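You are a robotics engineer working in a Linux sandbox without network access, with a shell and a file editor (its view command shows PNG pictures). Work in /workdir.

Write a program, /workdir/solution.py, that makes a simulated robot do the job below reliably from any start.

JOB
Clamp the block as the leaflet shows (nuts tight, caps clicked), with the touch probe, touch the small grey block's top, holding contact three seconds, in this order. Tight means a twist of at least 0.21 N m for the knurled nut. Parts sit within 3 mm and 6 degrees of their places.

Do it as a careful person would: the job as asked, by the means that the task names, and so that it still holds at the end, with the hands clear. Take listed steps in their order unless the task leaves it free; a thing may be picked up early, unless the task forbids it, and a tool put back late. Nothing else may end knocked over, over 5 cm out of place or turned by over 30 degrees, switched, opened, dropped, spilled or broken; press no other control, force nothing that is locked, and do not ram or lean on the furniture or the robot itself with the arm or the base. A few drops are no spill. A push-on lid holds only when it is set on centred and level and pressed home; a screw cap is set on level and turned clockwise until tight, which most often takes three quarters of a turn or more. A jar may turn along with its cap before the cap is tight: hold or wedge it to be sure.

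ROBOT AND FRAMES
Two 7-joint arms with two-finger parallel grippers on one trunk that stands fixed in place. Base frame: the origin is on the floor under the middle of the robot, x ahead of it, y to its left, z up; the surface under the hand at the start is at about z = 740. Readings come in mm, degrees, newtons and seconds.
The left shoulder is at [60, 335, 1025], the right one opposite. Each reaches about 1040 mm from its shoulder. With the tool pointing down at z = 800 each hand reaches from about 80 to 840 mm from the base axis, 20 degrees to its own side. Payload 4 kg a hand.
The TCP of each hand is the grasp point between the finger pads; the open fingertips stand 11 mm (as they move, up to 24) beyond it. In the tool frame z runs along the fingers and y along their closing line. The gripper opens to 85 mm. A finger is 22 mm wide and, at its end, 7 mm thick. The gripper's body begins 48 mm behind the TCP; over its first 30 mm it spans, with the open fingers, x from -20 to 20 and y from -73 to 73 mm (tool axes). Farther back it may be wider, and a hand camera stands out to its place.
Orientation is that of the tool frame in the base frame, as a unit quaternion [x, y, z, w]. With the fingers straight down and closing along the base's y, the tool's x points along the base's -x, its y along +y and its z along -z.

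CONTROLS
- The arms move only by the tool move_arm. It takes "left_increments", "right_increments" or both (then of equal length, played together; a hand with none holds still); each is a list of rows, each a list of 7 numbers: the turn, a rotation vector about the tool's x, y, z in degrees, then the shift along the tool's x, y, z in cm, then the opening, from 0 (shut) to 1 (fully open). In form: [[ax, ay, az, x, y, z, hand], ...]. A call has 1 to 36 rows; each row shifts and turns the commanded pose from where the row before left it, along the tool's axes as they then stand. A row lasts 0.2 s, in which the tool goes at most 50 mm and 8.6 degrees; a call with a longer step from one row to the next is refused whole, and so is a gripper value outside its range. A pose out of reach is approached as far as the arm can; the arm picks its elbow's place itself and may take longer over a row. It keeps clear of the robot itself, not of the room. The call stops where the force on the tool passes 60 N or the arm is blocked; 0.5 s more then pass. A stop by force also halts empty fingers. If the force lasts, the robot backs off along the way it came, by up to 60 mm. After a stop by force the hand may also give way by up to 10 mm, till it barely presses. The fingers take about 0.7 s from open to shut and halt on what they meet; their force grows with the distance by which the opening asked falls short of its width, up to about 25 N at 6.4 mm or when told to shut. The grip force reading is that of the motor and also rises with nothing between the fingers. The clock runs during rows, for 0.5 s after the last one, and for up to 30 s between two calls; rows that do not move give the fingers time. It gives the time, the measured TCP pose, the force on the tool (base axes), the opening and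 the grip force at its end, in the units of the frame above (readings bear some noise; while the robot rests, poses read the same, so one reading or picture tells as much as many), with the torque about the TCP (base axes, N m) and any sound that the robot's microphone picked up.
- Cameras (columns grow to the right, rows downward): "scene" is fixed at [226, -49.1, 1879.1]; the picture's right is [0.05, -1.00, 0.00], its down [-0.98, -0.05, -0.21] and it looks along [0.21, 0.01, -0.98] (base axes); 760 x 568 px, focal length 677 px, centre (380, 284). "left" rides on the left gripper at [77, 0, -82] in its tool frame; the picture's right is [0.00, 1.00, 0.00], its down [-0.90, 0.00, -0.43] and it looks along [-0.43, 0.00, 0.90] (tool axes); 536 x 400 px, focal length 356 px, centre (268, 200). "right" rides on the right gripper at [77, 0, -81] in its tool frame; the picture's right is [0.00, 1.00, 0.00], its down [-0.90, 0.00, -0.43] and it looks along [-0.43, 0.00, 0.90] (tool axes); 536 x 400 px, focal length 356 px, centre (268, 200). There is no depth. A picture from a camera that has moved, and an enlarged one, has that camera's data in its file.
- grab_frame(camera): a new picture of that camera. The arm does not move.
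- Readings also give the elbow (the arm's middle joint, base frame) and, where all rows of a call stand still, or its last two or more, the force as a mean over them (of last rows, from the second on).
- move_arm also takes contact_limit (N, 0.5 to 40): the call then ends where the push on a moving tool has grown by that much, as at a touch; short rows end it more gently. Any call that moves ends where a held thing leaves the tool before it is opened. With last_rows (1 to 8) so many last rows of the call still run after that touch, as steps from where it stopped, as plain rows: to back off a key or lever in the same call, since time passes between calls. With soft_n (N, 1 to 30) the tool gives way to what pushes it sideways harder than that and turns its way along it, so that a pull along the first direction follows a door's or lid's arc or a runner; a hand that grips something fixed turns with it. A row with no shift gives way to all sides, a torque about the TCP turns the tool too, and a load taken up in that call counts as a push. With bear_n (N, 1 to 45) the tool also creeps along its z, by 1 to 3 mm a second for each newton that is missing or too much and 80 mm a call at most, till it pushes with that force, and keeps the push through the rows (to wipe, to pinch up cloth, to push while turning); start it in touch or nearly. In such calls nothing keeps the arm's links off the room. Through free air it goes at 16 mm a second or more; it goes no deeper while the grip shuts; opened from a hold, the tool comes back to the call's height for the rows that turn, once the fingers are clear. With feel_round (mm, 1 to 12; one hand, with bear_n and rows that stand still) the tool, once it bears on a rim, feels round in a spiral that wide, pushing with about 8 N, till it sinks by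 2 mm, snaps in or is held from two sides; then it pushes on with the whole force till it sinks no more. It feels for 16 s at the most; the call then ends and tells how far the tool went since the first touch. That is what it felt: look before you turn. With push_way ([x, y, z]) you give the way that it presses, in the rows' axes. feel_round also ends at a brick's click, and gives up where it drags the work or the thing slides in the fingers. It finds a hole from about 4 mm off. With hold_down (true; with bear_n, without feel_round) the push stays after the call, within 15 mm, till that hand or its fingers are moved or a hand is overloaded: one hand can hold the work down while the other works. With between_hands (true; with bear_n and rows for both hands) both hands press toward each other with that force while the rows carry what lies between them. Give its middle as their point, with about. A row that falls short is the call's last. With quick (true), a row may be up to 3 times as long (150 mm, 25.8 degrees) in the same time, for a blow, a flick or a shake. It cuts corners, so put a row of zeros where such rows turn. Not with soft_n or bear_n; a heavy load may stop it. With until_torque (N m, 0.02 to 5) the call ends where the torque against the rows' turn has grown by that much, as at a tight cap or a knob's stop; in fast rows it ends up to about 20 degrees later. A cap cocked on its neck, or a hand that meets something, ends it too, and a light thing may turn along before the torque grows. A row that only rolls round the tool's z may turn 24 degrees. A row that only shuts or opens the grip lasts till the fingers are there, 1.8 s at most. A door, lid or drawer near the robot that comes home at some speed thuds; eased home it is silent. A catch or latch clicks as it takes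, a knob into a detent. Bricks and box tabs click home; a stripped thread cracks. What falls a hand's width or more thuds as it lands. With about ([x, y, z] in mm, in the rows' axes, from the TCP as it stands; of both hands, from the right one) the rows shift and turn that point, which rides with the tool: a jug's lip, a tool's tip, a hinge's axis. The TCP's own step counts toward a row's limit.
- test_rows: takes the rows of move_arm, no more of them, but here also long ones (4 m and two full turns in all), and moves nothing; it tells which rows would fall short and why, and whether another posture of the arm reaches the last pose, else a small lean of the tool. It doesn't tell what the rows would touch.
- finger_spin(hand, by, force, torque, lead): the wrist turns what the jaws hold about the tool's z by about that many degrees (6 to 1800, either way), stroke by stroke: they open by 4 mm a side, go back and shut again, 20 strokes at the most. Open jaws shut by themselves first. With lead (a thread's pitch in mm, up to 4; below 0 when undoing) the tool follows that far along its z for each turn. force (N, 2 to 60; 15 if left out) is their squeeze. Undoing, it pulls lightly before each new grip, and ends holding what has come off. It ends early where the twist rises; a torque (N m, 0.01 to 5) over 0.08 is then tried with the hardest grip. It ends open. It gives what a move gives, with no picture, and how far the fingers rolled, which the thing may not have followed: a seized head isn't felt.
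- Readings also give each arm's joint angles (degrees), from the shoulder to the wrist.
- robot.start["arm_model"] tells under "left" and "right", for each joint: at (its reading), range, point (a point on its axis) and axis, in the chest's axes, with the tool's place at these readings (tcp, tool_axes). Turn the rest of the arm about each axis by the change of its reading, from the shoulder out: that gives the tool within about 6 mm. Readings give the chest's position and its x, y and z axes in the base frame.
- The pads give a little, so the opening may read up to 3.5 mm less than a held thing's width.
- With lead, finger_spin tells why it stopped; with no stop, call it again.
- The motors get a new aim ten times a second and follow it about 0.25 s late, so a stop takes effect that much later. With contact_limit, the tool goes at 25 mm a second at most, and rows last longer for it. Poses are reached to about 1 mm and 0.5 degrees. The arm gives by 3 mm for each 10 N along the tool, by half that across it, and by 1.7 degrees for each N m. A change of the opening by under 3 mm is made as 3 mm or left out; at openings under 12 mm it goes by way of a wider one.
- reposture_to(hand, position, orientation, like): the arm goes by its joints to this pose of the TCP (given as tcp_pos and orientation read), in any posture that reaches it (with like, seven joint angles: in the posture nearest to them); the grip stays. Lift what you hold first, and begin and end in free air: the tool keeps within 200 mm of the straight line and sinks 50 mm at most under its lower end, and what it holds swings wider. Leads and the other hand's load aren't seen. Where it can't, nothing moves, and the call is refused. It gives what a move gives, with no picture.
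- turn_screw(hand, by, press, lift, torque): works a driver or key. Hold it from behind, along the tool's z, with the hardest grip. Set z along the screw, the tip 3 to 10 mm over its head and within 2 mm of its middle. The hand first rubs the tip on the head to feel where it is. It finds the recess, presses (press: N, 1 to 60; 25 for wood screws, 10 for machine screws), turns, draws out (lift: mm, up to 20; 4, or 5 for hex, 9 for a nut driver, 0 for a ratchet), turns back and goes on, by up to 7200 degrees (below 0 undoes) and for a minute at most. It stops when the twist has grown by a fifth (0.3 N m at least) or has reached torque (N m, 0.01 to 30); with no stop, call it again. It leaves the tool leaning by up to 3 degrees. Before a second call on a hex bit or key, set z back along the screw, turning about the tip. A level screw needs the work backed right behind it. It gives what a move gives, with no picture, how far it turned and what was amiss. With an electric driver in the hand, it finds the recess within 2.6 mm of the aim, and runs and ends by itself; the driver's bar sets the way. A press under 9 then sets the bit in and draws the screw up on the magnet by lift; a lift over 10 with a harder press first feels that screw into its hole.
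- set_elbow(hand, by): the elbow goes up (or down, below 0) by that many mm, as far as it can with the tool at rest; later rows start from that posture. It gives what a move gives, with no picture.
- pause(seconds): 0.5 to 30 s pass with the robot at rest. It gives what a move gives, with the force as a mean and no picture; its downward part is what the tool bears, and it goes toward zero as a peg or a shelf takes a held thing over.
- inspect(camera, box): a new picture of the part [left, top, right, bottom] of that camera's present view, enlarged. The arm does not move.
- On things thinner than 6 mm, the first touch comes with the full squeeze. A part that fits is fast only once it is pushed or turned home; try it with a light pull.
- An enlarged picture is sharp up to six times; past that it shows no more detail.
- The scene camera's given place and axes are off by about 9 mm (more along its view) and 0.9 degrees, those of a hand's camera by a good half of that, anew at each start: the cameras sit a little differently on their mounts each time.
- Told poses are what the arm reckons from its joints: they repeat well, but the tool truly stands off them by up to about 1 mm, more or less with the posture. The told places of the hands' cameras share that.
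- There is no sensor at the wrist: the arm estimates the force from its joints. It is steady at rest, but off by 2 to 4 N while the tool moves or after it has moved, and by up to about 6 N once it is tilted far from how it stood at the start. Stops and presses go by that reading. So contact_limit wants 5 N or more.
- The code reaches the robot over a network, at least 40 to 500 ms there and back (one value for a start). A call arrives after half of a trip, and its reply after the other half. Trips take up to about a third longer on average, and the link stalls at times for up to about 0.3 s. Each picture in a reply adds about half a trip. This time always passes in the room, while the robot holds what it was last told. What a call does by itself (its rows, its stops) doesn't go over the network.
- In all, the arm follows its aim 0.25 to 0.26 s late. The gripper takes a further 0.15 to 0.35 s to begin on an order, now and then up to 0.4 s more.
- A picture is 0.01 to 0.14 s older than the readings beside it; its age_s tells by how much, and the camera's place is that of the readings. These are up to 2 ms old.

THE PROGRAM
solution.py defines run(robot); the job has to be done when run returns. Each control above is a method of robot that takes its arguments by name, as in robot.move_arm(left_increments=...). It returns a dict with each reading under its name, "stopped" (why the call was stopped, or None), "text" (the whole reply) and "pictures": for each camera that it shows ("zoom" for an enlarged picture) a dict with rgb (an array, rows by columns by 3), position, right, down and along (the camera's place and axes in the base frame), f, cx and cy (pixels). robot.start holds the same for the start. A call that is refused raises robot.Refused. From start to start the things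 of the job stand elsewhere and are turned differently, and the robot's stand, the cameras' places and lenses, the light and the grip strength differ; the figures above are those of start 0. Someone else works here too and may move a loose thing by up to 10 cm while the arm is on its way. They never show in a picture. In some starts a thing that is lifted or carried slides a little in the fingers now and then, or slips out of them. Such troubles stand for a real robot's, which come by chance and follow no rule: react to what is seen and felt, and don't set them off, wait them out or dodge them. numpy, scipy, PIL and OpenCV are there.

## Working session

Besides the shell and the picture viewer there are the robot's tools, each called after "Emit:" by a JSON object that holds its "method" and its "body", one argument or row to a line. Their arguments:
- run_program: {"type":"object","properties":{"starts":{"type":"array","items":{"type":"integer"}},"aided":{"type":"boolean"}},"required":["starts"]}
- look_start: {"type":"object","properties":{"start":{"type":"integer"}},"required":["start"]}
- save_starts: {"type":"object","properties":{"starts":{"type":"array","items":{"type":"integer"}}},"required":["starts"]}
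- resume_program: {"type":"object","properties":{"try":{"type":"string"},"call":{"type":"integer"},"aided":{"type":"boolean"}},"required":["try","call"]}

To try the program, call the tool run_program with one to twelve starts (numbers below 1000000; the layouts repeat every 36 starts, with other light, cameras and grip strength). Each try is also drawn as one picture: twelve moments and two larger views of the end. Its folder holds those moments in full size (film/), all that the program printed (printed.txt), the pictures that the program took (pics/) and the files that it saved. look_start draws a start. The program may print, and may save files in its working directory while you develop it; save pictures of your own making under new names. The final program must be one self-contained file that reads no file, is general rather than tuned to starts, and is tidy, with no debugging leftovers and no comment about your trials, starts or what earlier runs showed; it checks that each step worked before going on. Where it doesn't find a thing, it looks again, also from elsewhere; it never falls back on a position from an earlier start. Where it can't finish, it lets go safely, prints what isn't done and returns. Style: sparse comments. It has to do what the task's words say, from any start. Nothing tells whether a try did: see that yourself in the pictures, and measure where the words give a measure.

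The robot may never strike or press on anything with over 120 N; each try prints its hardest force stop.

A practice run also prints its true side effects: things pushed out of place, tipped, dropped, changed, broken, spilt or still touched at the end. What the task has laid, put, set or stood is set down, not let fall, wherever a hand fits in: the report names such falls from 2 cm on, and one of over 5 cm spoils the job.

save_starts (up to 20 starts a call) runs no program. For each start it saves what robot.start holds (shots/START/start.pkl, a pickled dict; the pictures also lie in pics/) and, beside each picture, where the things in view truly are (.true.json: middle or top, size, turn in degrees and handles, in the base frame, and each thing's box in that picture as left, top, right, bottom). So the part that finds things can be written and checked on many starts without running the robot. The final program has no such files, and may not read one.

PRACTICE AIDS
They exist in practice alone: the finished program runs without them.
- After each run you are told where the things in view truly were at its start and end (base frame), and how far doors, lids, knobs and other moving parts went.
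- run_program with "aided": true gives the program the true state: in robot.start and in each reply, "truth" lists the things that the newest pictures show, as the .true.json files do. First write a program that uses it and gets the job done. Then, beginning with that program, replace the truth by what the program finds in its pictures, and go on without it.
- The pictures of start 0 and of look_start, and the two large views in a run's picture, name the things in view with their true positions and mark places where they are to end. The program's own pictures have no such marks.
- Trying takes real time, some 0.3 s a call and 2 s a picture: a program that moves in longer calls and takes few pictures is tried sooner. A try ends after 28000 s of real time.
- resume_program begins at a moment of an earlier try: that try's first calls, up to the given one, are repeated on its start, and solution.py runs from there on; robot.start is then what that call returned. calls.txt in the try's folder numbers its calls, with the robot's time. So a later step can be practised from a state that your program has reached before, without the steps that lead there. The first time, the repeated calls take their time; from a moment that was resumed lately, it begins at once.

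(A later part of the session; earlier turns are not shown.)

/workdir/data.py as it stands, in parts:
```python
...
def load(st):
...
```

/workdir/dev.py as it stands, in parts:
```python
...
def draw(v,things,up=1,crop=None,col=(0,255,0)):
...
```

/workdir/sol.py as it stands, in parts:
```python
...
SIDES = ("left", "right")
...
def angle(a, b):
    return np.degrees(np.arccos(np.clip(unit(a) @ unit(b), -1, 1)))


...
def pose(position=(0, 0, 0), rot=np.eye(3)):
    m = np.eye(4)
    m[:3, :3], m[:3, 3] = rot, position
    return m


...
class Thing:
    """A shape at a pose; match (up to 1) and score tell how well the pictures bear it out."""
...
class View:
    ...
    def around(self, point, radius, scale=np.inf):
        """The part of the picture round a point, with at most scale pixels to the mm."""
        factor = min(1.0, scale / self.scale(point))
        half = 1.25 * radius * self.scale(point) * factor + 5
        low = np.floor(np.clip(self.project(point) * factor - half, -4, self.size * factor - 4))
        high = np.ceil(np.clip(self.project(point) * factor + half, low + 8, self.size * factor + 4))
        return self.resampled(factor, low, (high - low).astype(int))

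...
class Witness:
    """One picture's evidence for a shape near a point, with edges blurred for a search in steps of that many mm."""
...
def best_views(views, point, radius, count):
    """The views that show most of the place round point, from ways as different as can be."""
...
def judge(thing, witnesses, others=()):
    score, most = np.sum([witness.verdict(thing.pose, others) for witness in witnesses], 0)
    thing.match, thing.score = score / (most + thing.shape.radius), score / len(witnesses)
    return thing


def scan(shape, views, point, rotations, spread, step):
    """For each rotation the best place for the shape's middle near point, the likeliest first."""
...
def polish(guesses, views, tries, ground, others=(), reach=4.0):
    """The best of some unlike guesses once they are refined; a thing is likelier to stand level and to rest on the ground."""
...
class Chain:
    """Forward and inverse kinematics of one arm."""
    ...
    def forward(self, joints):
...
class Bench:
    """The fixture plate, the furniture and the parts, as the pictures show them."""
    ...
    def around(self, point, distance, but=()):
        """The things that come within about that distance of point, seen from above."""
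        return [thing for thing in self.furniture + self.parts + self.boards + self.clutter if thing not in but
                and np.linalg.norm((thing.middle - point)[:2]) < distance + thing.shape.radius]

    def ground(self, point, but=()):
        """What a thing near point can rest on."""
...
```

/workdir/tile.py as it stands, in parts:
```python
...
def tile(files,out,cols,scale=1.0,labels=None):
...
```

```bash
cd /workdir; cat src/i_bench.py; cat dev.py data.py t14.py solution.py build.py tile.py
```

```text
# ---------------------------------------------------------------- what is on the bench

STOCK = {COPPER: 1, PROBE: 1, BLOCK: 1, STRAP: 2, WASHER: 2, POST: 2, BUSH: 2, CAP: 2, NUT: 2, PIN: 4}
FAMILIES = [("copper", (COPPER,)), ("gold", (PROBE,)), ("grey", (BLOCK,)), ("blue", (STRAP,)), ("steel", (WASHER,)),
            ("red", (POST,)), ("gold", (BUSH, CAP)), ("black", (PIN, NUT))]
BOARD_LEAN = 30.0
BOARD_HEIGHT = 270.0


def vote(views, images, grid, z):
    """The mean of the images over the views that see each cell at height z."""
    total = sum(view.level(image * view.free, grid, z) for view, image in zip(views, images))
    return total / (sum(view.level(view.free, grid, z) for view in views) + 0.3)


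def peaks(image, radius, count, least):
    rows, columns = np.nonzero((image >= cv2.dilate(image, disc(radius).astype(np.uint8))) & (image > least))
    order = np.argsort(-image[rows, columns])[:count]
    return list(zip(rows[order], columns[order]))


class Bench:
    """The fixture plate, the furniture and the parts, as the pictures show them."""

    def __init__(self, plate, views):
        self.plate = plate
        centre = plate[:2, 3]
        self.area = Grid((max(centre[0] - 340, 240), centre[1] - 400), centre + (330, 440), 3.0)
        self.furniture = [Thing(PLATE, plate)] + [Thing(STUD, plate @ pose((0, 2 * PITCH * way, 0))) for way in (1, -1)]
        self.boards = find_boards([view.halved() for view in views], plate)
        strike(views, self.boards)
        self.parts, self.clutter, self.leads = [], [], []
        self.recognise(views, {COPPER: 1})
        self.find_furniture(views)
        for view in views:
            self.mark_furniture(view)
        self.recognise(views, {**STOCK, COPPER: 0})

    def around(self, point, distance, but=()):
        """The things that come within about that distance of point, seen from above."""
        return [thing for thing in self.furniture + self.parts + self.boards + self.clutter if thing not in but
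                and np.linalg.norm((thing.middle - point)[:2]) < distance + thing.shape.radius]

    def ground(self, point, but=()):
        """What a thing near point can rest on."""
        things = [thing for thing in self.around(point, 100, but) if thing.shape not in (STUD, PEG)]
        furniture = Relief([thing for thing in things if thing in self.furniture], Grid(point[:2] - 120, point[:2] + 120, 1.0))
        furniture.drill(self.holes())
        for thing in things:
            for piece in thing.shape.solids if thing in self.parts else []:
                furniture.add(piece, thing.pose)
        return furniture.grown(-2)

    def find_furniture(self, views):
        """The two racks and the probe's holder, each by its size among the grey things beside the plate."""
        small = [view.halved() for view in views]
        for shape, size in ((RACK, (176, 172)), (RAILS, (144, 128)), (HOLDER, (50, 50))):
            images = [view.likeness("grey") * ~view.outline(self.furniture, 1) for view in small]
            grey = vote(small, images, self.area, BENCH_Z + 8)
            for part in self.parts:
                cv2.fillConvexPoly(grey, cv2.convexHull(self.area.cell(part.corners)[:, ::-1].astype(np.int32)), 0.7)
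            cells = np.round(np.array(size[::-1]) / self.area.step).astype(int)
            turns = [self.plate[:3, :3] @ turn(Z, 90 * k) for k in range(4 // shape.turns if shape.turns else 1)]
            for cell in peaks(1.6 * cv2.blur(grey, cells) - cv2.blur(grey, cells + 12), 8, 5, 0.1):
                point = np.r_[self.area.place(cell), BENCH_Z + shape.middle[2]]
                chosen = best_views(views, point, 0.6 * shape.radius, 4)
                if not chosen:
                    continue
                thing = scan(shape, chosen, point, turns, (24, 24, 0), 3.0)[0]
                thing = refine(thing, chosen, reaches=(4, 3, 2), slack=(20, 20, 0, 0, 0, 10))
                if judge(thing, [Witness(view, shape, thing.middle, 2) for view in chosen]).match > 0.33:
                    self.furniture.append(thing)
                    if shape is RACK:
                        self.furniture += [Thing(PEG, thing.pose @ pose(np.add(at, 18 * Z))) for at in RACK_PEGS]
                        self.furniture += [Thing(BOSS, thing.pose @ pose(np.add(at, 18 * Z))) for at in RACK_PEGS[:2]]
                    break

    def holes(self):
        racks = [thing.pose for thing in self.furniture if thing.shape is RACK]
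        return [self.plate @ pose(at) for at in HOLES] + [rack @ pose(np.add(at, 18 * Z)) for rack in racks for at in RACK_HOLES]

    def mark_furniture(self, view):
        dark = [Thing(HOLE, where) for where in self.holes()] + [thing for thing in self.furniture if thing.shape is HOLDER]
        light = np.log(cv2.blur(view.light, (3, 3)) + 4) - float(view.mat.mean())
        view.plain = np.maximum(view.outline(self.furniture, 1) * ramp(light, -0.55, -0.35), view.outline(dark, 1))

    def blobs(self, shape, colour, views, grid):
        """Places where a colour shows in a patch of about the shape's size, each with its strength; lines count less."""
        images = [np.maximum(view.evidence(colour), 0) for view in views]
        if colour == "steel":
            images = [image * ~view.outline(self.furniture[:1], 1) for view, image in zip(views, images)]
        size = {COPPER: 14, BLOCK: 14, STRAP: 6, PROBE: 7}.get(shape, 4) / grid.step
        heights, worth = BENCH_Z + np.array([7, 14, 21, 28, 35] + [48] * (shape is PROBE)), []
        for z in heights:
            votes = vote(views, images, grid, z)
            if shape not in (COPPER, BLOCK, STRAP):
                lines = [cv2.morphologyEx(votes, cv2.MORPH_OPEN, np.ones(box, np.uint8)) for box in ((1, 23), (23, 1))]
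                votes -= 0.6 * np.maximum(*lines)
            worth.append(cv2.GaussianBlur(votes, (0, 0), size) - 0.6 * cv2.GaussianBlur(votes, (0, 0), 3 * size))
        best, level = np.max(worth, 0), np.argmax(worth, 0)
        return [(np.r_[grid.place(cell), heights[level[cell]]], best[cell])
                for cell in peaks(best, max(2 * size, 3), 6 if shape.turns else 50, 0.04)]

    def fit_blob(self, shapes, views, point):
        """The best fit to a blob; of a small part, only as it stands upright."""
        chosen = best_views(views, point, 30 if shapes[0].turns else 12, 3 if shapes[0].turns else 4)
        if not chosen:
            return None
        if shapes[0].turns:
            rough = sketch(shapes[0], chosen, point)
            return self.fit_near(rough, best_views(views, rough.middle, 30, 5) or chosen)
        guesses = [scan(shape, chosen, point, [np.eye(3)], (6, 6, 8), 2.0)[0] for shape in shapes]
        fits = [polish([guess], chosen, 1, self.ground(point), self.around(point, 40))
                for guess in guesses if guess.score > 2.5 * guess.shape.radius]
        return max(fits, key=lambda thing: thing.score, default=None)

    def fit_near(self, guess, views):
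        """The best fit of a large part that lies about as guessed, or end for end."""
        shape, axis = guess.shape, 2 if guess.shape is PROBE else 0
        ways = [rot for rot in attitudes(shape) if abs(rot[:2, axis] @ unit(guess.pose[:2, axis])) > 0.92
                and (shape is not PROBE or rot[:, 2] @ guess.pose[:3, 2] > 0)]
        return polish(scan(shape, views, guess.middle, ways, (9, 9, 9), 3.0), views, 2,
                      self.ground(guess.middle, [guess]), self.around(guess.middle, 80, [guess]), 6.0)

    def fit_any_way(self, shapes, views, point, but=()):
        """The best fit of any of some round shapes near point, whatever way it lies."""
        ground, others = self.ground(point, but), self.around(point, 50, but)
        fits = [polish(scan(shape, views, point, attitudes(shape), (4, 4, 6), 2.0), views, 4, ground, others) for shape in shapes]
        return max(fits, key=lambda thing: thing.score)

    def recognise(self, views, wanted, grid=None):
        """Adds what is surely there of the wanted parts and strikes it from the views; keeps other blobs as leads."""
        small = [view.halved() for view in views]
        for colour, family in FAMILIES:
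            count, new, leads = sum(wanted.get(shape, 0) for shape in family), [], []
            for point, strength in self.blobs(family[0], colour, small, grid or self.area) if count else []:
                if len(new) == count or any(thing.distance(point) < 4 for thing in new):
                    continue
                thing = self.fit_blob(family, views, point)
                sure = thing and thing.match > {BLOCK: 0.3, PROBE: 0.4, STRAP: 0.4}.get(thing.shape, SURE)
                if sure and not any(overlap(thing, other) for other in new + self.parts):
                    new.append(thing)
                else:
                    leads.append((strength + (max(thing.match - 0.2, 0) if thing else 0), family, point))
            strike(views + small, new)
            self.parts += new
            self.leads += [lead for lead in leads if len(new) < count and all(thing.distance(lead[2]) > 4 for thing in new)]
        self.leads.sort(key=lambda lead: -lead[0])


def strike(views, things):
    for view in views:
        view.free[view.outline(things, 1)] = 0


def sketch(shape, views, point):
    """A first guess at a large part from a point in its coloured patch."""
    if shape is PROBE:
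        fits = [scan(shape, views, point - 49 * ways[0][:, 2], ways, (4, 4, 8), 4.0)[0]
                for ways in np.reshape(attitudes(shape), (-1, 6, 3, 3))[:, ::2]]
        return max(fits, key=lambda thing: thing.score)
    level = [rot for rot in attitudes(shape) if rot[2, 2] > 0.999]
    if shape is BLOCK:
        return scan(shape, views, np.r_[point[:2], BENCH_Z + 38], level, (40, 40, 8), 4.0)[0]
    return scan(shape, views, point, level, (28, 28, 4), 4.0)[0]


def find_boards(views, plate):
    """The boards that lean back behind the plate, from where their paper begins."""
    grid = Grid(plate[:2, 3] + (100, -700), plate[:2, 3] + (420, 750), 3.0)
    paper = vote(views, [view.likeness("paper") for view in views], grid, BENCH_Z) > 0.35
    paper = cv2.morphologyEx(paper.astype(np.uint8), cv2.MORPH_CLOSE, disc(2).astype(np.uint8))
    labels, count = ndimage.label(paper)
    boards = []
    for label in range(1, count + 1):
        mask = labels == label
        columns = np.nonzero(mask.any(0))[0]
        if mask.sum() * grid.step ** 2 < 4000 or len(columns) < 20:
            continue
        front = grid.place(np.c_[mask.argmax(0)[columns], columns])
        pairs = [(a, b) for a, b in itertools.combinations(front[::4], 2) if abs(b[0] - a[0]) < 0.3 * (b[1] - a[1])]
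        edge = max((front[np.abs((front - a) @ unit((b - a)[::-1] * [1, -1])) < 4] for a, b in pairs), key=len, default=front)
        line, ends = np.polyfit(edge[:, 1], edge[:, 0], 1), edge[[0, -1], 1]
        where = pose((np.polyval(line, ends.mean()), ends.mean(), BENCH_Z), turn(Z, -np.degrees(np.arctan(line[0]))))
        depth, half = BOARD_HEIGHT * np.tan(np.radians(BOARD_LEAN)), (ends[1] - ends[0]) / 2 + 8
        side = [(-2, 0), (depth, BOARD_HEIGHT), (depth + 60, BOARD_HEIGHT), (depth + 60, 0)]
        boards.append(Thing(Shape("board", [prism("paper", side, (-half, half))]), where))
    return boards


def overlap(one, other):
    """Whether two things take up the same room."""
    for a, b in ((one, other), (other, one)):
        points = apply(inverse(b.pose) @ a.pose, 0.8 * a.shape.faces[:, :3] + 0.2 * a.shape.middle)
        if np.mean(b.shape.distance(points) < -1) > 0.08:
            return True
    return False
import sys,pickle,time
from sol import *
np.set_printoptions(precision=2,suppress=True,linewidth=170)
def keep(name,obj): pickle.dump(obj,open(name+'.pkl','wb'))
class A0:
    def __init__(s,robot,side):
        s.r=robot;s.side=side;s.ch=Chain(robot.start,side);s.upd(robot.start);s.aim=s.now.copy();s.g=min(1,s.gap/85)
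    def upd(s,o):
        s.o=o;s.now=pose(o[s.side+'_tcp_pos'],Rotation.from_quat(o[s.side+'_orientation']).as_matrix());s.gap=o[s.side+'_finger_gap'];s.f=np.array(o[s.side+'_contact_force']);s.q=np.array(o[s.side+'_joint angles']);return o
    def go(s,T,g=None,step=45,tn=8,hold=0,**kw):
        if g is not None:s.g=g
        d,a=apart(s.aim,T);n=max(1,int(np.ceil(max(d/step,a/tn))))
        P=[blend(s.aim,T,i/n) for i in range(n+1)]+[T]*hold;rows=[]
        for a,b in zip(P,P[1:]):
            m=inverse(a)@b;rows.append([float(v) for v in (*to_rotvec(m[:3,:3]),*m[:3,3]/10,s.g)])
        for i in range(0,len(rows),36):o=s.upd(s.r.move_arm(**{s.side+'_increments':rows[i:i+36]},**kw))
        s.aim=T.copy() if not o['stopped'] else s.now.copy()
        return o
    def rep(s,T):
        q=s.ch.solve(T,[0,20,0,90,0,60,0],0)
        o=s.upd(s.r.reposture_to(hand=s.side,position=[float(v) for v in T[:3,3]],orientation=[float(v) for v in Rotation.from_matrix(T[:3,:3]).as_quat()],like=[float(v) for v in q]));s.aim=T.copy();return o
    def err(s): return np.r_[s.now[:3,3]-s.aim[:3,3],to_rotvec(s.now[:3,:3]@s.aim[:3,:3].T)]
    def zoom(s,P,half):
        pic=dict(position=(s.now@MOUNT)[:3,3],right=(s.now@MOUNT)[:3,0],down=(s.now@MOUNT)[:3,1],along=(s.now@MOUNT)[:3,2],f=s.r.start['pictures'][s.side]['f'],cx=268,cy=200,rgb=np.zeros((400,536,3)))
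        v=View(pic);u=v.project(P);h=half*v.scale(np.array(P));w=h*1.34
        return s.r.inspect(camera=s.side,box=[int(max(0,u[0]-w)),int(max(0,u[1]-h)),int(min(536,u[0]+w)),int(min(400,u[1]+h))])['pictures']['zoom']
def looking(t,d,yaw,lean):
    R=turn(Z,yaw)@turn(Y,lean-CAMERA_TILT)@downward(0); C=R@MOUNT[:3,:3]
    return pose(np.array(t)-d*C[:,2],C)@inverse(MOUNT)
def truth(o):
    T=o['truth']; return T['things'] if isinstance(T,dict) else T
def pack(v): return dict(rgb=v.rgb.astype(np.uint8),position=v.told[:3,3],right=v.told[:3,0],down=v.told[:3,1],along=v.told[:3,2],f=v.f,cx=v.centre[0]+.5,cy=v.centre[1]+.5,side=v.side,gap=v.gap)
class Spy:
    def __init__(s,robot): s._r=robot; s.start=robot.start; s.Refused=robot.Refused; s.truth={}; s.note(robot.start)
    def note(s,o):
        if 'truth' in o:
            for t in truth(o): s.truth[(t['name'],tuple(t['centre']))]=t
    def __getattr__(s,n):
        def call(**kw):
            o=getattr(s._r,n)(**kw); s.note(o); return o
        return call
def draw(v,things,up=1,crop=None,col=(0,255,0)):
    im=np.ascontiguousarray(np.clip(255*(v.rgb[...,::-1]/255.)**0.7,0,255).astype(np.uint8)); o=np.zeros(2)
    if crop is not None:
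        c=v.project(crop[0]); h=crop[1]*v.scale(crop[0]); up=crop[2]/(2*h); o=c-h
        im=cv2.warpAffine(im,np.array([[up,0,-o[0]*up],[0,up,-o[1]*up]]),(crop[2],crop[2]),flags=cv2.INTER_CUBIC)
    elif up!=1: im=cv2.warpAffine(im,np.array([[up,0,0],[0,up,0.]]),(int(im.shape[1]*up),int(im.shape[0]*up)),flags=cv2.INTER_CUBIC)
    for t in things:
        if (t.middle-v.eye)@v.pose[:3,2]<20: continue
        e=t.shape.seen_from(apply(inverse(t.pose),v.eye))[0]
        a=(v.project(apply(t.pose,e[:,:3]-e[:,3:6]*e[:,12:13]*.25))-o)*up; b=(v.project(apply(t.pose,e[:,:3]+e[:,3:6]*e[:,12:13]*.25))-o)*up
        for p,q in zip(a,b):
            if np.abs(p).max()<5000: cv2.line(im,tuple(int(x) for x in p*16),tuple(int(x) for x in q*16),col,1,cv2.LINE_AA,4)
    return im
import os; os.environ['OPENBLAS_NUM_THREADS']='1'
from dev import *
import glob
from tile import tile
RUNS={int(f.split('start')[1].split('/')[0]):f for f in sorted(glob.glob('/workdir/runs/01[23]_start*/survey.pkl'))}
def load(st):
    D,plate,T=pickle.load(open(RUNS[st],'rb')); c=f'/workdir/v/cal{st}.pkl'
    if not os.path.exists(c): pickle.dump({s:calibrate([View(d) for d in D if d['side']==s],plate) for s in SIDES},open(c,'wb'))
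    F=pickle.load(open(c,'rb')); P=F['left'][1]; V=[]
    for d in D:
        v=View(d,F[d['side']][0],P[:3,3]-F[d['side']][1][:3,3]); v.side,v.gap=d['side'],d['gap']; V.append(v)
        v.free[v.outline([Thing(fingers(round(v.gap)),v.told@inverse(MOUNT))],3)]=0
    for s in SIDES:
        m=np.median([mat_tone(v.rgb) for v in V if v.side==s],0)
        for v in V:
            if v.side==s: v.mat=m
    return V,P,T
from data import *
import sys
NAME={'locating pin':PIN,'heel post':POST,'brass bush':BUSH,'thick washer':WASHER,'knurled nut':NUT,'spatter cap':CAP,'small strap clamp':STRAP,'copper chill plate':COPPER,'small grey block':BLOCK}
def mosaic(V,P,things,step=1.0):
    g=Grid(P[:2,3]-(320,440),P[:2,3]+(330,460),step); pts=g.points(750); best=np.zeros(g.shape); im=np.zeros(g.shape+(3,),np.float32)
    for v in V:
        d=pts-v.eye; w=v.level(v.free0,g,750)*(-d[...,2]/np.linalg.norm(d,axis=2))**4; m=w>best; best[m]=w[m]; im[m]=v.level(v.rgb,g,750)[m]
    im=np.ascontiguousarray(im[::-1,::-1,::-1].astype(np.uint8))
    for t in things:
        for p in t.shape.solids:
            c=np.array(g.shape)-1-g.cell(apply(t.pose,p.corners)); cv2.polylines(im,[cv2.convexHull(np.round(c[:,::-1]*8).astype(np.int32))],True,(255,0,255) if t.match>.4 else (0,0,255),1,cv2.LINE_AA,3)
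        c=(np.array(g.shape)-1-g.cell(t.middle))[::-1].astype(int)
        if t.shape in STOCK: cv2.putText(im,'%s %d'%(t.shape.name.split()[-1][:4],100*t.match),(c[0]+10,c[1]-10),0,.5,(0,0,0),1,cv2.LINE_AA)
    return im
def one(st,show=True):
    V,P,T=load(st)
    for v in V: v.free0=v.free.copy()
    t0=time.process_time(); B=Bench(P,V); t1=time.process_time(); F=B.parts; t2=time.process_time()
    out='%d: furn %s boards %d (%.1fs, %.1fs) '%(st,[(t.shape.name[:5],(t.pose[:2,3]-P[:2,3]).round().astype(int).tolist(),round(float(t.match),2)) for t in B.furniture if t.shape in(RACK,RAILS,HOLDER)],len(B.boards),t1-t0,t2-t1) if show else '%d: %.0fs'%(st,t2-t0)
    seen=set()
    for t in T:
        k=(t['name'],tuple(t['centre']))
        if t['name'] not in NAME or k in seen: continue
        seen.add(k); c=[f for f in F if f.shape is NAME[t['name']]]
        f=min(c,key=lambda f:np.linalg.norm(f.middle-t['centre'])) if c else None
        if f is None or np.linalg.norm(f.middle-t['centre'])>20:
            L=[l for l in B.leads if NAME[t['name']] in l[1]]; d=[np.linalg.norm((l[2]-t['centre'])[:2]) for l in L]; r=[i for i,x in enumerate(d) if x<(45 if NAME[t['name']].turns else 15)]
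            out+=' [%s t%d lead %s]'%(t['name'].split()[-1],t['tilt'],'%d %.2f'%(r[0],L[r[0]][0]) if r else 'NONE '+str(t['centre'])); continue
        e=f.middle-t['centre']; dt=f.tilt-t['tilt']
        if f.shape is BUSH: dt=min(abs(dt),abs(180-f.tilt-t['tilt']))
        if np.linalg.norm(e)>3.5 or abs(dt)>12: out+='\n    BAD %s %s tilt %d: err %s tilt %d m%.2f'%(t['name'],t['centre'],t['tilt'],e.round(),f.tilt,f.match)
    out+=' lack '+' '.join('%s%d'%(s.name.split()[-1],n-sum(f.shape is s for f in F)) for s,n in STOCK.items() if n!=sum(f.shape is s for f in F))
    pickle.dump([(l[0],[s.name for s in l[1]],l[2]) for l in B.leads],open(f'v/leads{st}.pkl','wb'))
    pickle.dump([(f.shape.name,f.pose,f.match) for f in F],open(f'v/found{st}.pkl','wb'))
    cv2.imwrite(f'v/m{st}.png',mosaic(V,P,B.furniture+B.boards+F)); return out
if __name__=='__main__':
    from multiprocessing import Pool
    sts=[int(a) for a in sys.argv[1:]] or list(RUNS)
    cv2.setNumThreads(1)
    with Pool(2) as p:
        for o in p.starmap(one,[(s,len(sts)<5) for s in sts]): print(o)
    tile([f'v/m{s}.png' for s in sts[:4]],'v/a.png',2)
import os; os.environ['OPENBLAS_NUM_THREADS']='1'
import sys; sys.path.insert(0,'/workdir')
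from dev import *
def run(robot):
    robot=Spy(robot)
    sys.stdout=open('log.txt','w'); t0=time.time()
    A={s:Arm(robot,s) for s in SIDES}
    def park(a): return a.fly(looking(np.array([400,480*a.sign,740]),420,0,20))
    print(park(A['right']))
    a=A['left']; print(a.fly(looking(np.array([520,80,740]),420,0,0)))
    v=a.look(); D=[pack(v)]; plate,sc=find_plate(v); print(plate[:3,3],sc); C=plate[:3,3]
    for side in SIDES:
        a=A[side]; sg=a.sign
        st=[((-190,60),450,0,25.5),((0,0),280,-75,25.5),((0,0),280,75,25.5),((0,0),280,0,-15),((70,40),400,0,0),((180,110),410,0,-10),((180,330),410,0,-10),((50,300),400,0,0),((-70,300),400,0,10),((-200,300),440,0,25.5)]
        if side=='right': st=[((-70,70),400,0,5)]+st
        for (dx,dy),d,yaw,lean in st:
            for back in (0,40,80,120):
                T=looking(C+[dx-back*.5,sg*(dy+back*.5),0],d,yaw*sg,lean)
                if a.chain.posture(T) is not None: break
            else: print('skip',dx,dy,yaw,lean); continue
            ok=a.fly(T); v=a.look(); D.append(pack(v))
            print(side,dx,dy,yaw,lean,back,ok,a.joints,round(a.chain.elbow_lean(a.joints)),a.reply['time'],round(time.time()-t0))
        if side=='left': park(a)
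    keep('survey',(D,plate,list(robot.truth.values())))
import glob,sys
src=''.join(open(f).read() for f in sorted(glob.glob('/workdir/src/*.py')))
open('/workdir/sol.py','w').write(src)
import sys,cv2,numpy as np
def tile(files,out,cols,scale=1.0,labels=None):
    ims=[cv2.imread(f) if isinstance(f,str) else f for f in files]
    h=max(i.shape[0] for i in ims);w=max(i.shape[1] for i in ims)
    rows=(len(ims)+cols-1)//cols
    T=np.zeros((rows*h,cols*w,3),np.uint8)
    for k,i in enumerate(ims):
        i=i.copy()
        if labels: cv2.putText(i,str(labels[k]),(4,20),0,0.7,(0,0,255),2)
        T[k//cols*h:k//cols*h+i.shape[0],k%cols*w:k%cols*w+i.shape[1]]=i
    if scale!=1: T=cv2.resize(T,None,fx=scale,fy=scale,interpolation=cv2.INTER_AREA if scale<1 else cv2.INTER_CUBIC)
    cv2.imwrite(out,T)
if __name__=='__main__':
    tile(sys.argv[4:],sys.argv[1],int(sys.argv[2]),float(sys.argv[3]))
```

```bash
cd /workdir; ls runs v | head -100; python3 t14.py 0 4 9 19
```

```text
runs:
002_start1
004_start0
005_start0
006_start18
007_start18
007_start25
007_start31
007_start32
008_start0
008_start6
009_start19
009_start6
010_start6
011_start2
011_start8
012_start0
012_start11
012_start12
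012_start13
012_start14
012_start15
012_start18
012_start4
012_start6
012_start7
012_start8
012_start9
013_start19
013_start21
013_start22
013_start25
013_start28
013_start29
013_start31
013_start32
013_start34

v:
a.png
b.png
cal0.pkl
cal11.pkl
cal12.pkl
cal13.pkl
cal14.pkl
cal15.pkl
cal18.pkl
cal19.pkl
cal21.pkl
cal22.pkl
cal25.pkl
cal28.pkl
cal29.pkl
cal31.pkl
cal32.pkl
cal34.pkl
cal4.pkl
cal6.pkl
cal7.pkl
cal8.pkl
cal9.pkl
colours.pkl
fix19.pkl
fix6.pkl
found0.pkl
found11.pkl
found12.pkl
found13.pkl
found14.pkl
found15.pkl
found18.pkl
found19.pkl
found21.pkl
found22.pkl
found25.pkl
found28.pkl
found29.pkl
found31.pkl
found32.pkl
found34.pkl
found4.pkl
found6.pkl
found7.pkl
found8.pkl
found9.pkl
leads0.pkl
leads11.pkl
leads12.pkl
leads13.pkl
leads14.pkl
leads15.pkl
leads18.pkl
leads19.pkl
leads21.pkl
leads22.pkl
leads25.pkl
leads28.pkl
leads29.pkl
leads31.pkl
0: furn [('parts', [-3, 240], 0.65), ('rail ', [-17, -218], 0.63), ('probe', [-45, -320], 0.67)] boards 3 (12.7s, 0.0s)  [pin t0 lead 2 0.58] [pin t0 lead 0 0.63] [pin t0 lead 3 0.56] [pin t0 lead 12 0.39] [cap t0 lead 0 0.94] lack cap1 pin4
4: furn [('parts', [-3, 240], 0.62), ('rail ', [-18, -218], 0.61), ('probe', [-45, -320], 0.66)] boards 3 (17.0s, 0.0s)  [pin t90 lead 0 0.66] [pin t0 lead 3 0.58] [pin t0 lead 1 0.61] [block t0 lead 0 0.74] [clamp t0 lead 0 0.52] [cap t0 lead NONE [641.0, 297.0, 748.0]] lack block1 clamp1 bush-2 cap2 pin3
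9: furn [('parts', [-3, 240], 0.66), ('rail ', [-18, -218], 0.65), ('probe', [-45, -320], 0.69)] boards 3 (11.8s, 0.0s)  [pin t0 lead 0 0.62] [pin t0 lead 7 0.52] [pin t0 lead 2 0.60] [bush t90 lead 0 0.82] [cap t0 lead NONE [487.0, 34.0, 748.0]] lack bush-1 cap2 pin3
19: furn [('parts', [-3, 240], 0.65), ('probe', [-45, -320], 0.57)] boards 3 (17.3s, 0.0s)  [pin t0 lead 1 0.63] [pin t0 lead 3 0.57] [pin t0 lead 4 0.55] [pin t0 lead 2 0.58] [post t180 lead 0 0.89] [cap t90 lead 0 0.74] [nut t90 lead 0 0.68] lack post1 cap2 nut1 pin4
```

View /workdir/start0/pics/000_scene.png

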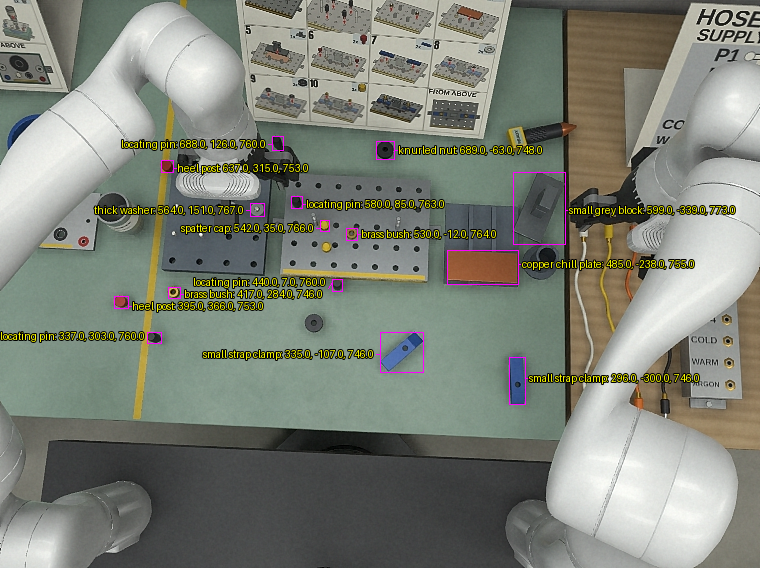

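View /workdir/v/a.png

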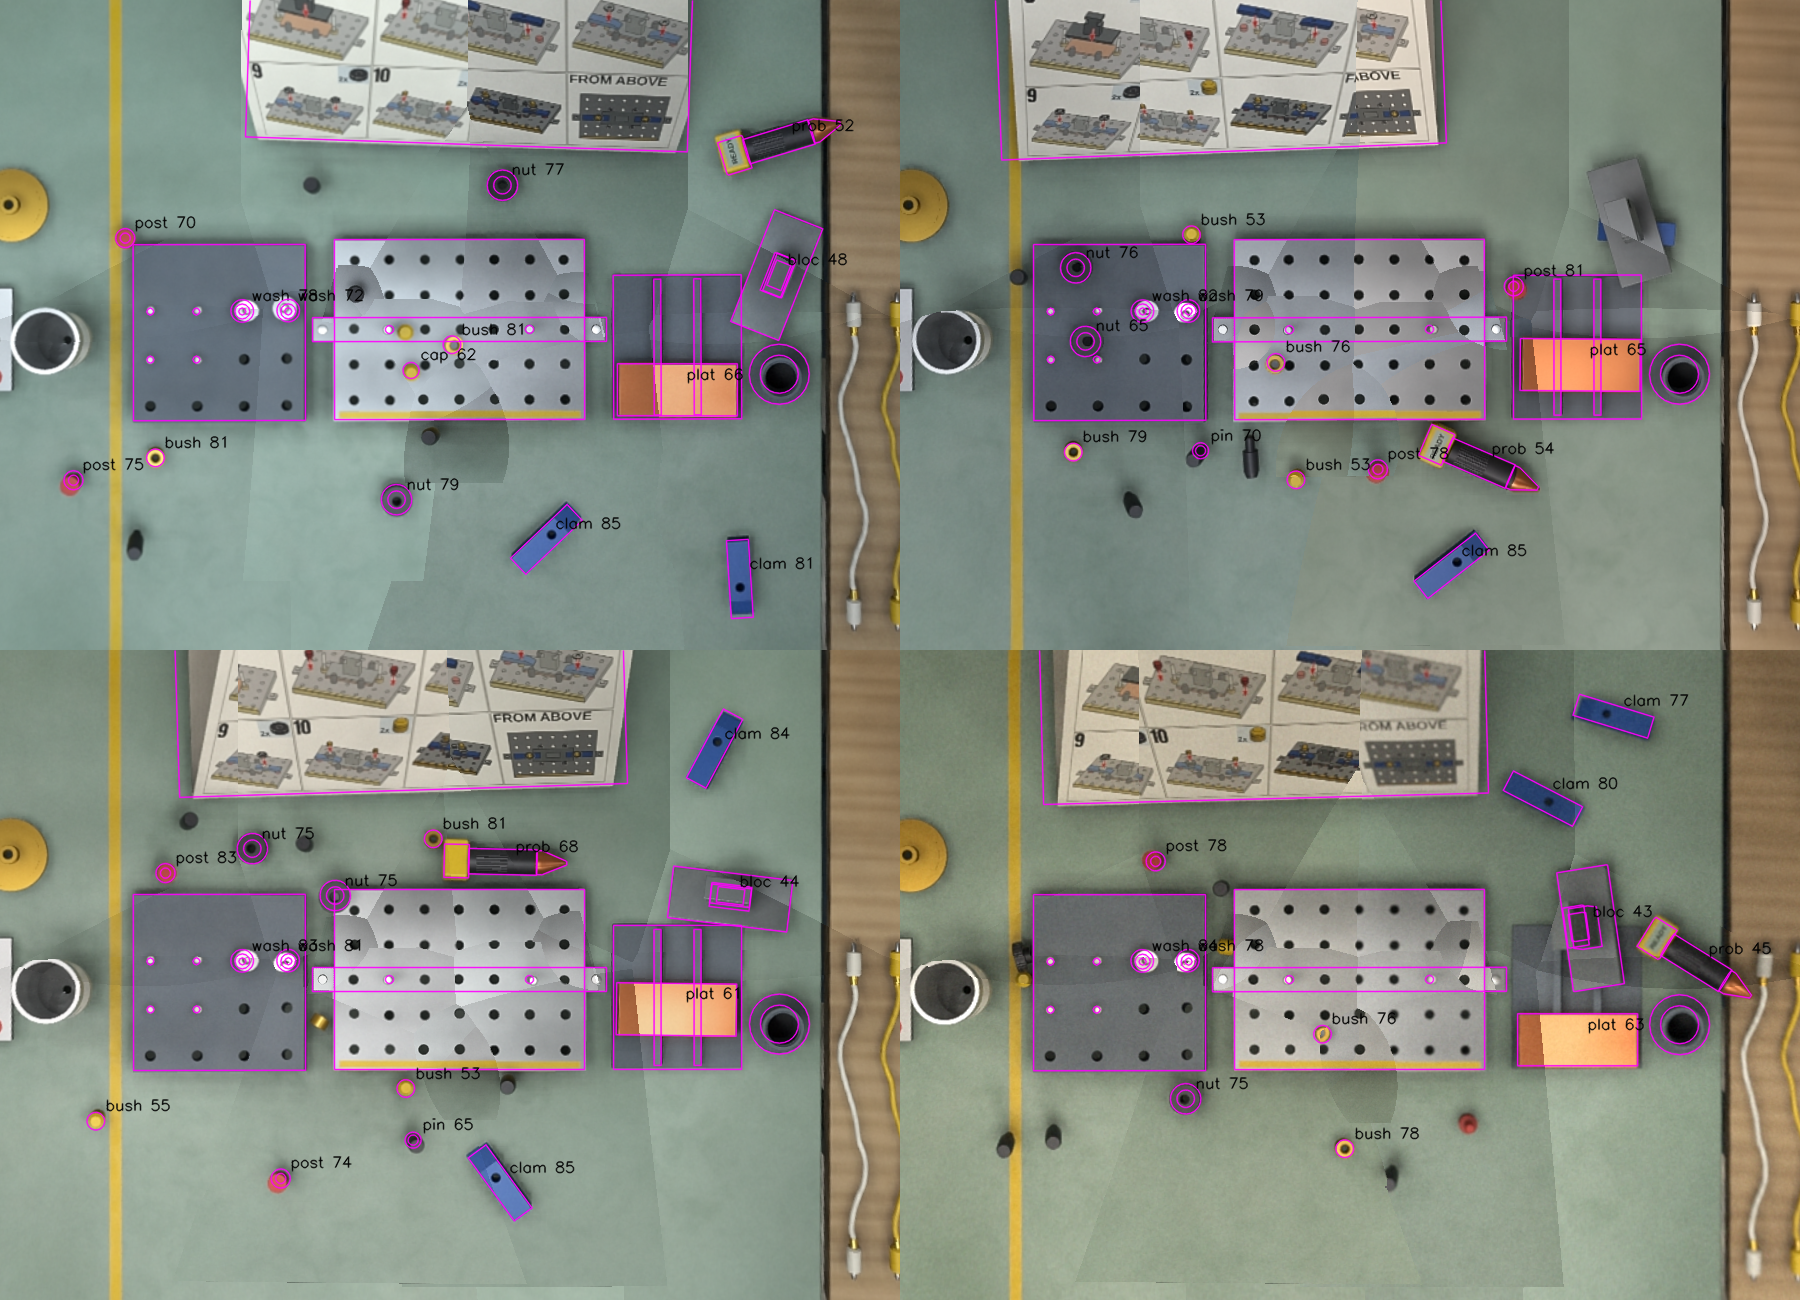

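```bash
cd /workdir; cat > t16.py <<'E'
from data import *
import sys
V,P,T=load(int(sys.argv[1])); B=Bench.__new__(Bench); B.plate=P
B.furniture=[Thing(PLATE,P)]; B.parts=[];B.boards=[];B.clutter=[]
seen=set(); ims=[]
for t in T:
    k=(t['name'],tuple(t['centre']))
    if t['name']!='locating pin' or k in seen: continue
    seen.add(k); p=np.array(t['centre'],float)
    ch=best_views(V,p,12,4)
    g=scan(PIN,ch,p,[np.eye(3)],(6,6,8),2.0)[0]
    f=polish([g],ch,1,B.ground(p),B.around(p,40))
    tr=judge(Thing(PIN,pose(p-PIN.middle)),[Witness(v,PIN,p,16) for v in ch])
    print(p,g.middle-p,round(g.score/PIN.radius,2),f.middle-p,round(f.match,2),round(tr.match,2),[round(angle(v.eye-p,Z)) for v in ch])
    ims+=[draw(v,[f],crop=(p,35,200)) for v in ch]
tile(ims,'v/b.png',8)
E
python3 t16.py 0; python3 t16.py 19
```

```text
[688. 126. 760.] [0. 0. 0.] 2.57 [-0.33  0.22  0.5 ] 0.61 0.55 [44, 24, 18, 33]
[440.   7. 760.] [0. 0. 2.] 2.5 [-0.7  -0.81  0.5 ] 0.67 0.52 [9, 33, 39, 36]
[337. 303. 760.] [0. 0. 0.] 2.44 [-0.8  -0.45  0.5 ] 0.57 0.52 [28, 40, 27]
[580.  85. 763.] [0. 0. 0.] 2.66 [-0.2  -0.6   1.01] 0.8 0.6 [2, 30, 42, 27]
[687. 117. 760.] [0. 2. 0.] 2.13 [-0.19  1.67  0.5 ] 0.56 0.43 [39, 26, 24, 4]
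[402. -52. 760.] [0. 0. 0.] 2.36 [0.09 1.05 0.5 ] 0.59 0.48 [43, 22, 39, 28]
[443. 286. 760.] [0. 2. 0.] 2.46 [-0.19  1.3   0.5 ] 0.64 0.52 [27, 36, 20, 21]
[436. 331. 760.] [0. 2. 2.] 2.18 [-0.95  1.95  0.5 ] 0.56 0.36 [34, 23, 39, 28]
```

```bash
cd /workdir; cat > t17.py <<'E'
from dev import *
s=pickle.load(open('shots/0/start.pkl','rb'))
for side in SIDES:
    c=Chain(s,side); T,p,a=c.forward(np.zeros(7)); print(side,c.limits.tolist()); print(p,a,T,sep='\n'); print(c.hand_length,c.reach)
print(s.keys())
E
python3 t17.py; ls shots | head -3; cat runs/012_start0/calls.txt | head -20; cat runs/012_start0/log.txt | head -30
```

```text
left [[-175.0, 175.0], [-126.0, 126.0], [-175.0, 175.0], [2.0, 145.0], [-175.0, 175.0], [-117.0, 117.0], [-175.0, 175.0]]
[[  60.2   330.    896.4 ]
 [  60.18  335.41 1024.8 ]
 [  60.17  341.79 1235.18]
 [  60.2   335.43 1445.63]
 [  60.27  329.02 1654.04]
 [  60.21  328.83 1760.01]
 [  60.26  328.71 1927.51]]
[[ 0.  0. -1.]
 [-0.  1.  0.]
 [-0.  0.  1.]
 [-0.  1. -0.]
 [ 0.  0.  1.]
 [-0.  1.  0.]
 [-0. -0.  1.]]
[[  -1.      0.     -0.     60.22]
 [  -0.     -1.     -0.    328.74]
 [  -0.     -0.      1.   2069.52]
 [   0.      0.      0.      1.  ]]
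309.5002100160838 735.3018999187193
right [[-175.0, 175.0], [-126.0, 126.0], [-175.0, 175.0], [2.0, 145.0], [-175.0, 175.0], [-117.0, 117.0], [-175.0, 175.0]]
[[  60.2  -330.    896.4 ]
 [  60.21 -335.42 1024.8 ]
 [  60.23 -341.76 1235.23]
 [  60.18 -335.42 1445.55]
 [  60.12 -329.02 1654.01]
 [  60.09 -328.9  1759.91]
 [  60.12 -328.71 1927.41]]
[[ 0.  0.  1.]
 [-0.  1.  0.]
 [ 0.  0. -1.]
 [-0.  1.  0.]
 [ 0.  0. -1.]
 [-0.  1. -0.]
 [ 0.  0. -1.]]
[[  -1.      0.     -0.     60.17]
 [  -0.     -1.     -0.   -328.72]
 [  -0.     -0.      1.   2069.41]
 [   0.      0.      0.      1.  ]]
309.50012924068386 735.2283874240272
dict_keys(['stopped', 'text', 'time', 'left_tcp_pos', 'left_orientation', 'left_contact_force', 'left_ft_torque', 'left_finger_gap', 'left_gripper_force', 'left_joint angles', 'left_elbow', 'right_tcp_pos', 'right_orientation', 'right_contact_force', 'right_ft_torque', 'right_finger_gap', 'right_gripper_force', 'right_joint angles', 'right_elbow', 'chest position', 'chest axes', 'pictures', 'arm_model'])
0
1
10
1 9.8 s reposture_to
2 20.2 s reposture_to
3 21.1 s move_arm
4 21.2 s grab_frame
5 24.3 s move_arm
6 24.4 s grab_frame
7 27.2 s move_arm
8 27.2 s grab_frame
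9 31.8 s move_arm
10 31.9 s grab_frame
11 34.9 s move_arm
12 35.0 s grab_frame
13 36.8 s move_arm
14 36.8 s grab_frame
15 38.2 s move_arm
16 38.3 s grab_frame
17 40.1 s move_arm
18 40.2 s grab_frame
19 41.4 s move_arm
20 41.4 s grab_frame
True
True
[544. -22. 758.] 0.9849041
left -190 60 0 25.5 0 True [ 32.7  26.8  -4.3  64.9   2.   88.2 -36.4] 3 24.3 23
left 0 0 -75 25.5 0 True [ 31.4  51.7 -18.5  49.2  14.3  80.9  29.6] 16 27.2 27
left 0 0 75 25.5 0 True [ 39.3  42.6  15.1  66.  -10.5  72.5 -99.7] 10 31.8 31
left 0 0 0 -15 0 True [ 81.5  31.2  31.  111.6  46.7  24.7 -97.5] 16 34.9 35
left 70 40 0 0 0 True [ 33.9  27.   -7.5  76.2  22.8  58.7 -48.6] 5 36.8 37
left 180 110 0 -10 0 True [ 28.8  24.   -3.3  85.9  28.8  42.4 -48. ] 2 38.2 38
left 180 330 0 -10 0 True [ -5.2  15.9 -10.3  98.3   9.7  30.9 -10.5] 4 40.1 41
left 50 300 0 0 0 True [ -1.7  10.8 -11.4  99.4   8.9  45.  -13.9] 3 41.4 43
left -70 300 0 10 0 True [ -2.8   7.3 -12.1  99.8   4.5  57.4 -11. ] 2 42.6 44
left -200 300 0 25.5 0 True [ -2.   12.9 -12.   86.9   2.9  80.3 -10.2] 4 43.9 46
right -70 70 0 5 0 True [ 23.8  12.2 -18.3  95.7  20.4  58.7 -50. ] 5 48.5 51
right -190 60 0 25.5 0 True [ 19.6  24.5 -19.   69.7   7.8  87.1 -37.5] 10 50.0 53
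right 0 0 -75 25.5 0 True [34.3 45.8 -2.  58.7  1.5 75.4 39. ] 3 55.7 58
right 0 0 75 25.5 0 True [ 45.4  41.8  33.3  71.9 -22.6  72.5 -87. ] 22 60.4 62
right 0 0 0 -15 0 True [  56.2   25.6   -0.1  117.3   72.2   34.6 -117.3] 1 67.0 69
right 70 40 0 0 0 True [ 13.7  27.  -33.2  80.4  36.   60.9 -55.1] 18 69.1 71
right 180 110 0 -10 0 True [  6.5  23.9 -28.8  89.5  42.3  44.3 -54.7] 14 70.6 73
right 180 330 0 -10 0 True [-32.9  19.7 -39.6  97.6  24.2  32.9 -17.5] 15 72.4 76
right 50 300 0 0 0 True [-33.2  13.8 -42.7  99.5  17.3  45.7 -16. ] 12 73.7 78
right -70 300 0 10 0 True [-36.3   9.8 -44.   99.5  10.2  58.1 -10.7] 9 75.0 80
right -200 300 0 25.5 0 True [-31.3  16.3 -43.1  86.8  11.1  81.3 -12.5] 15 76.3 82
```

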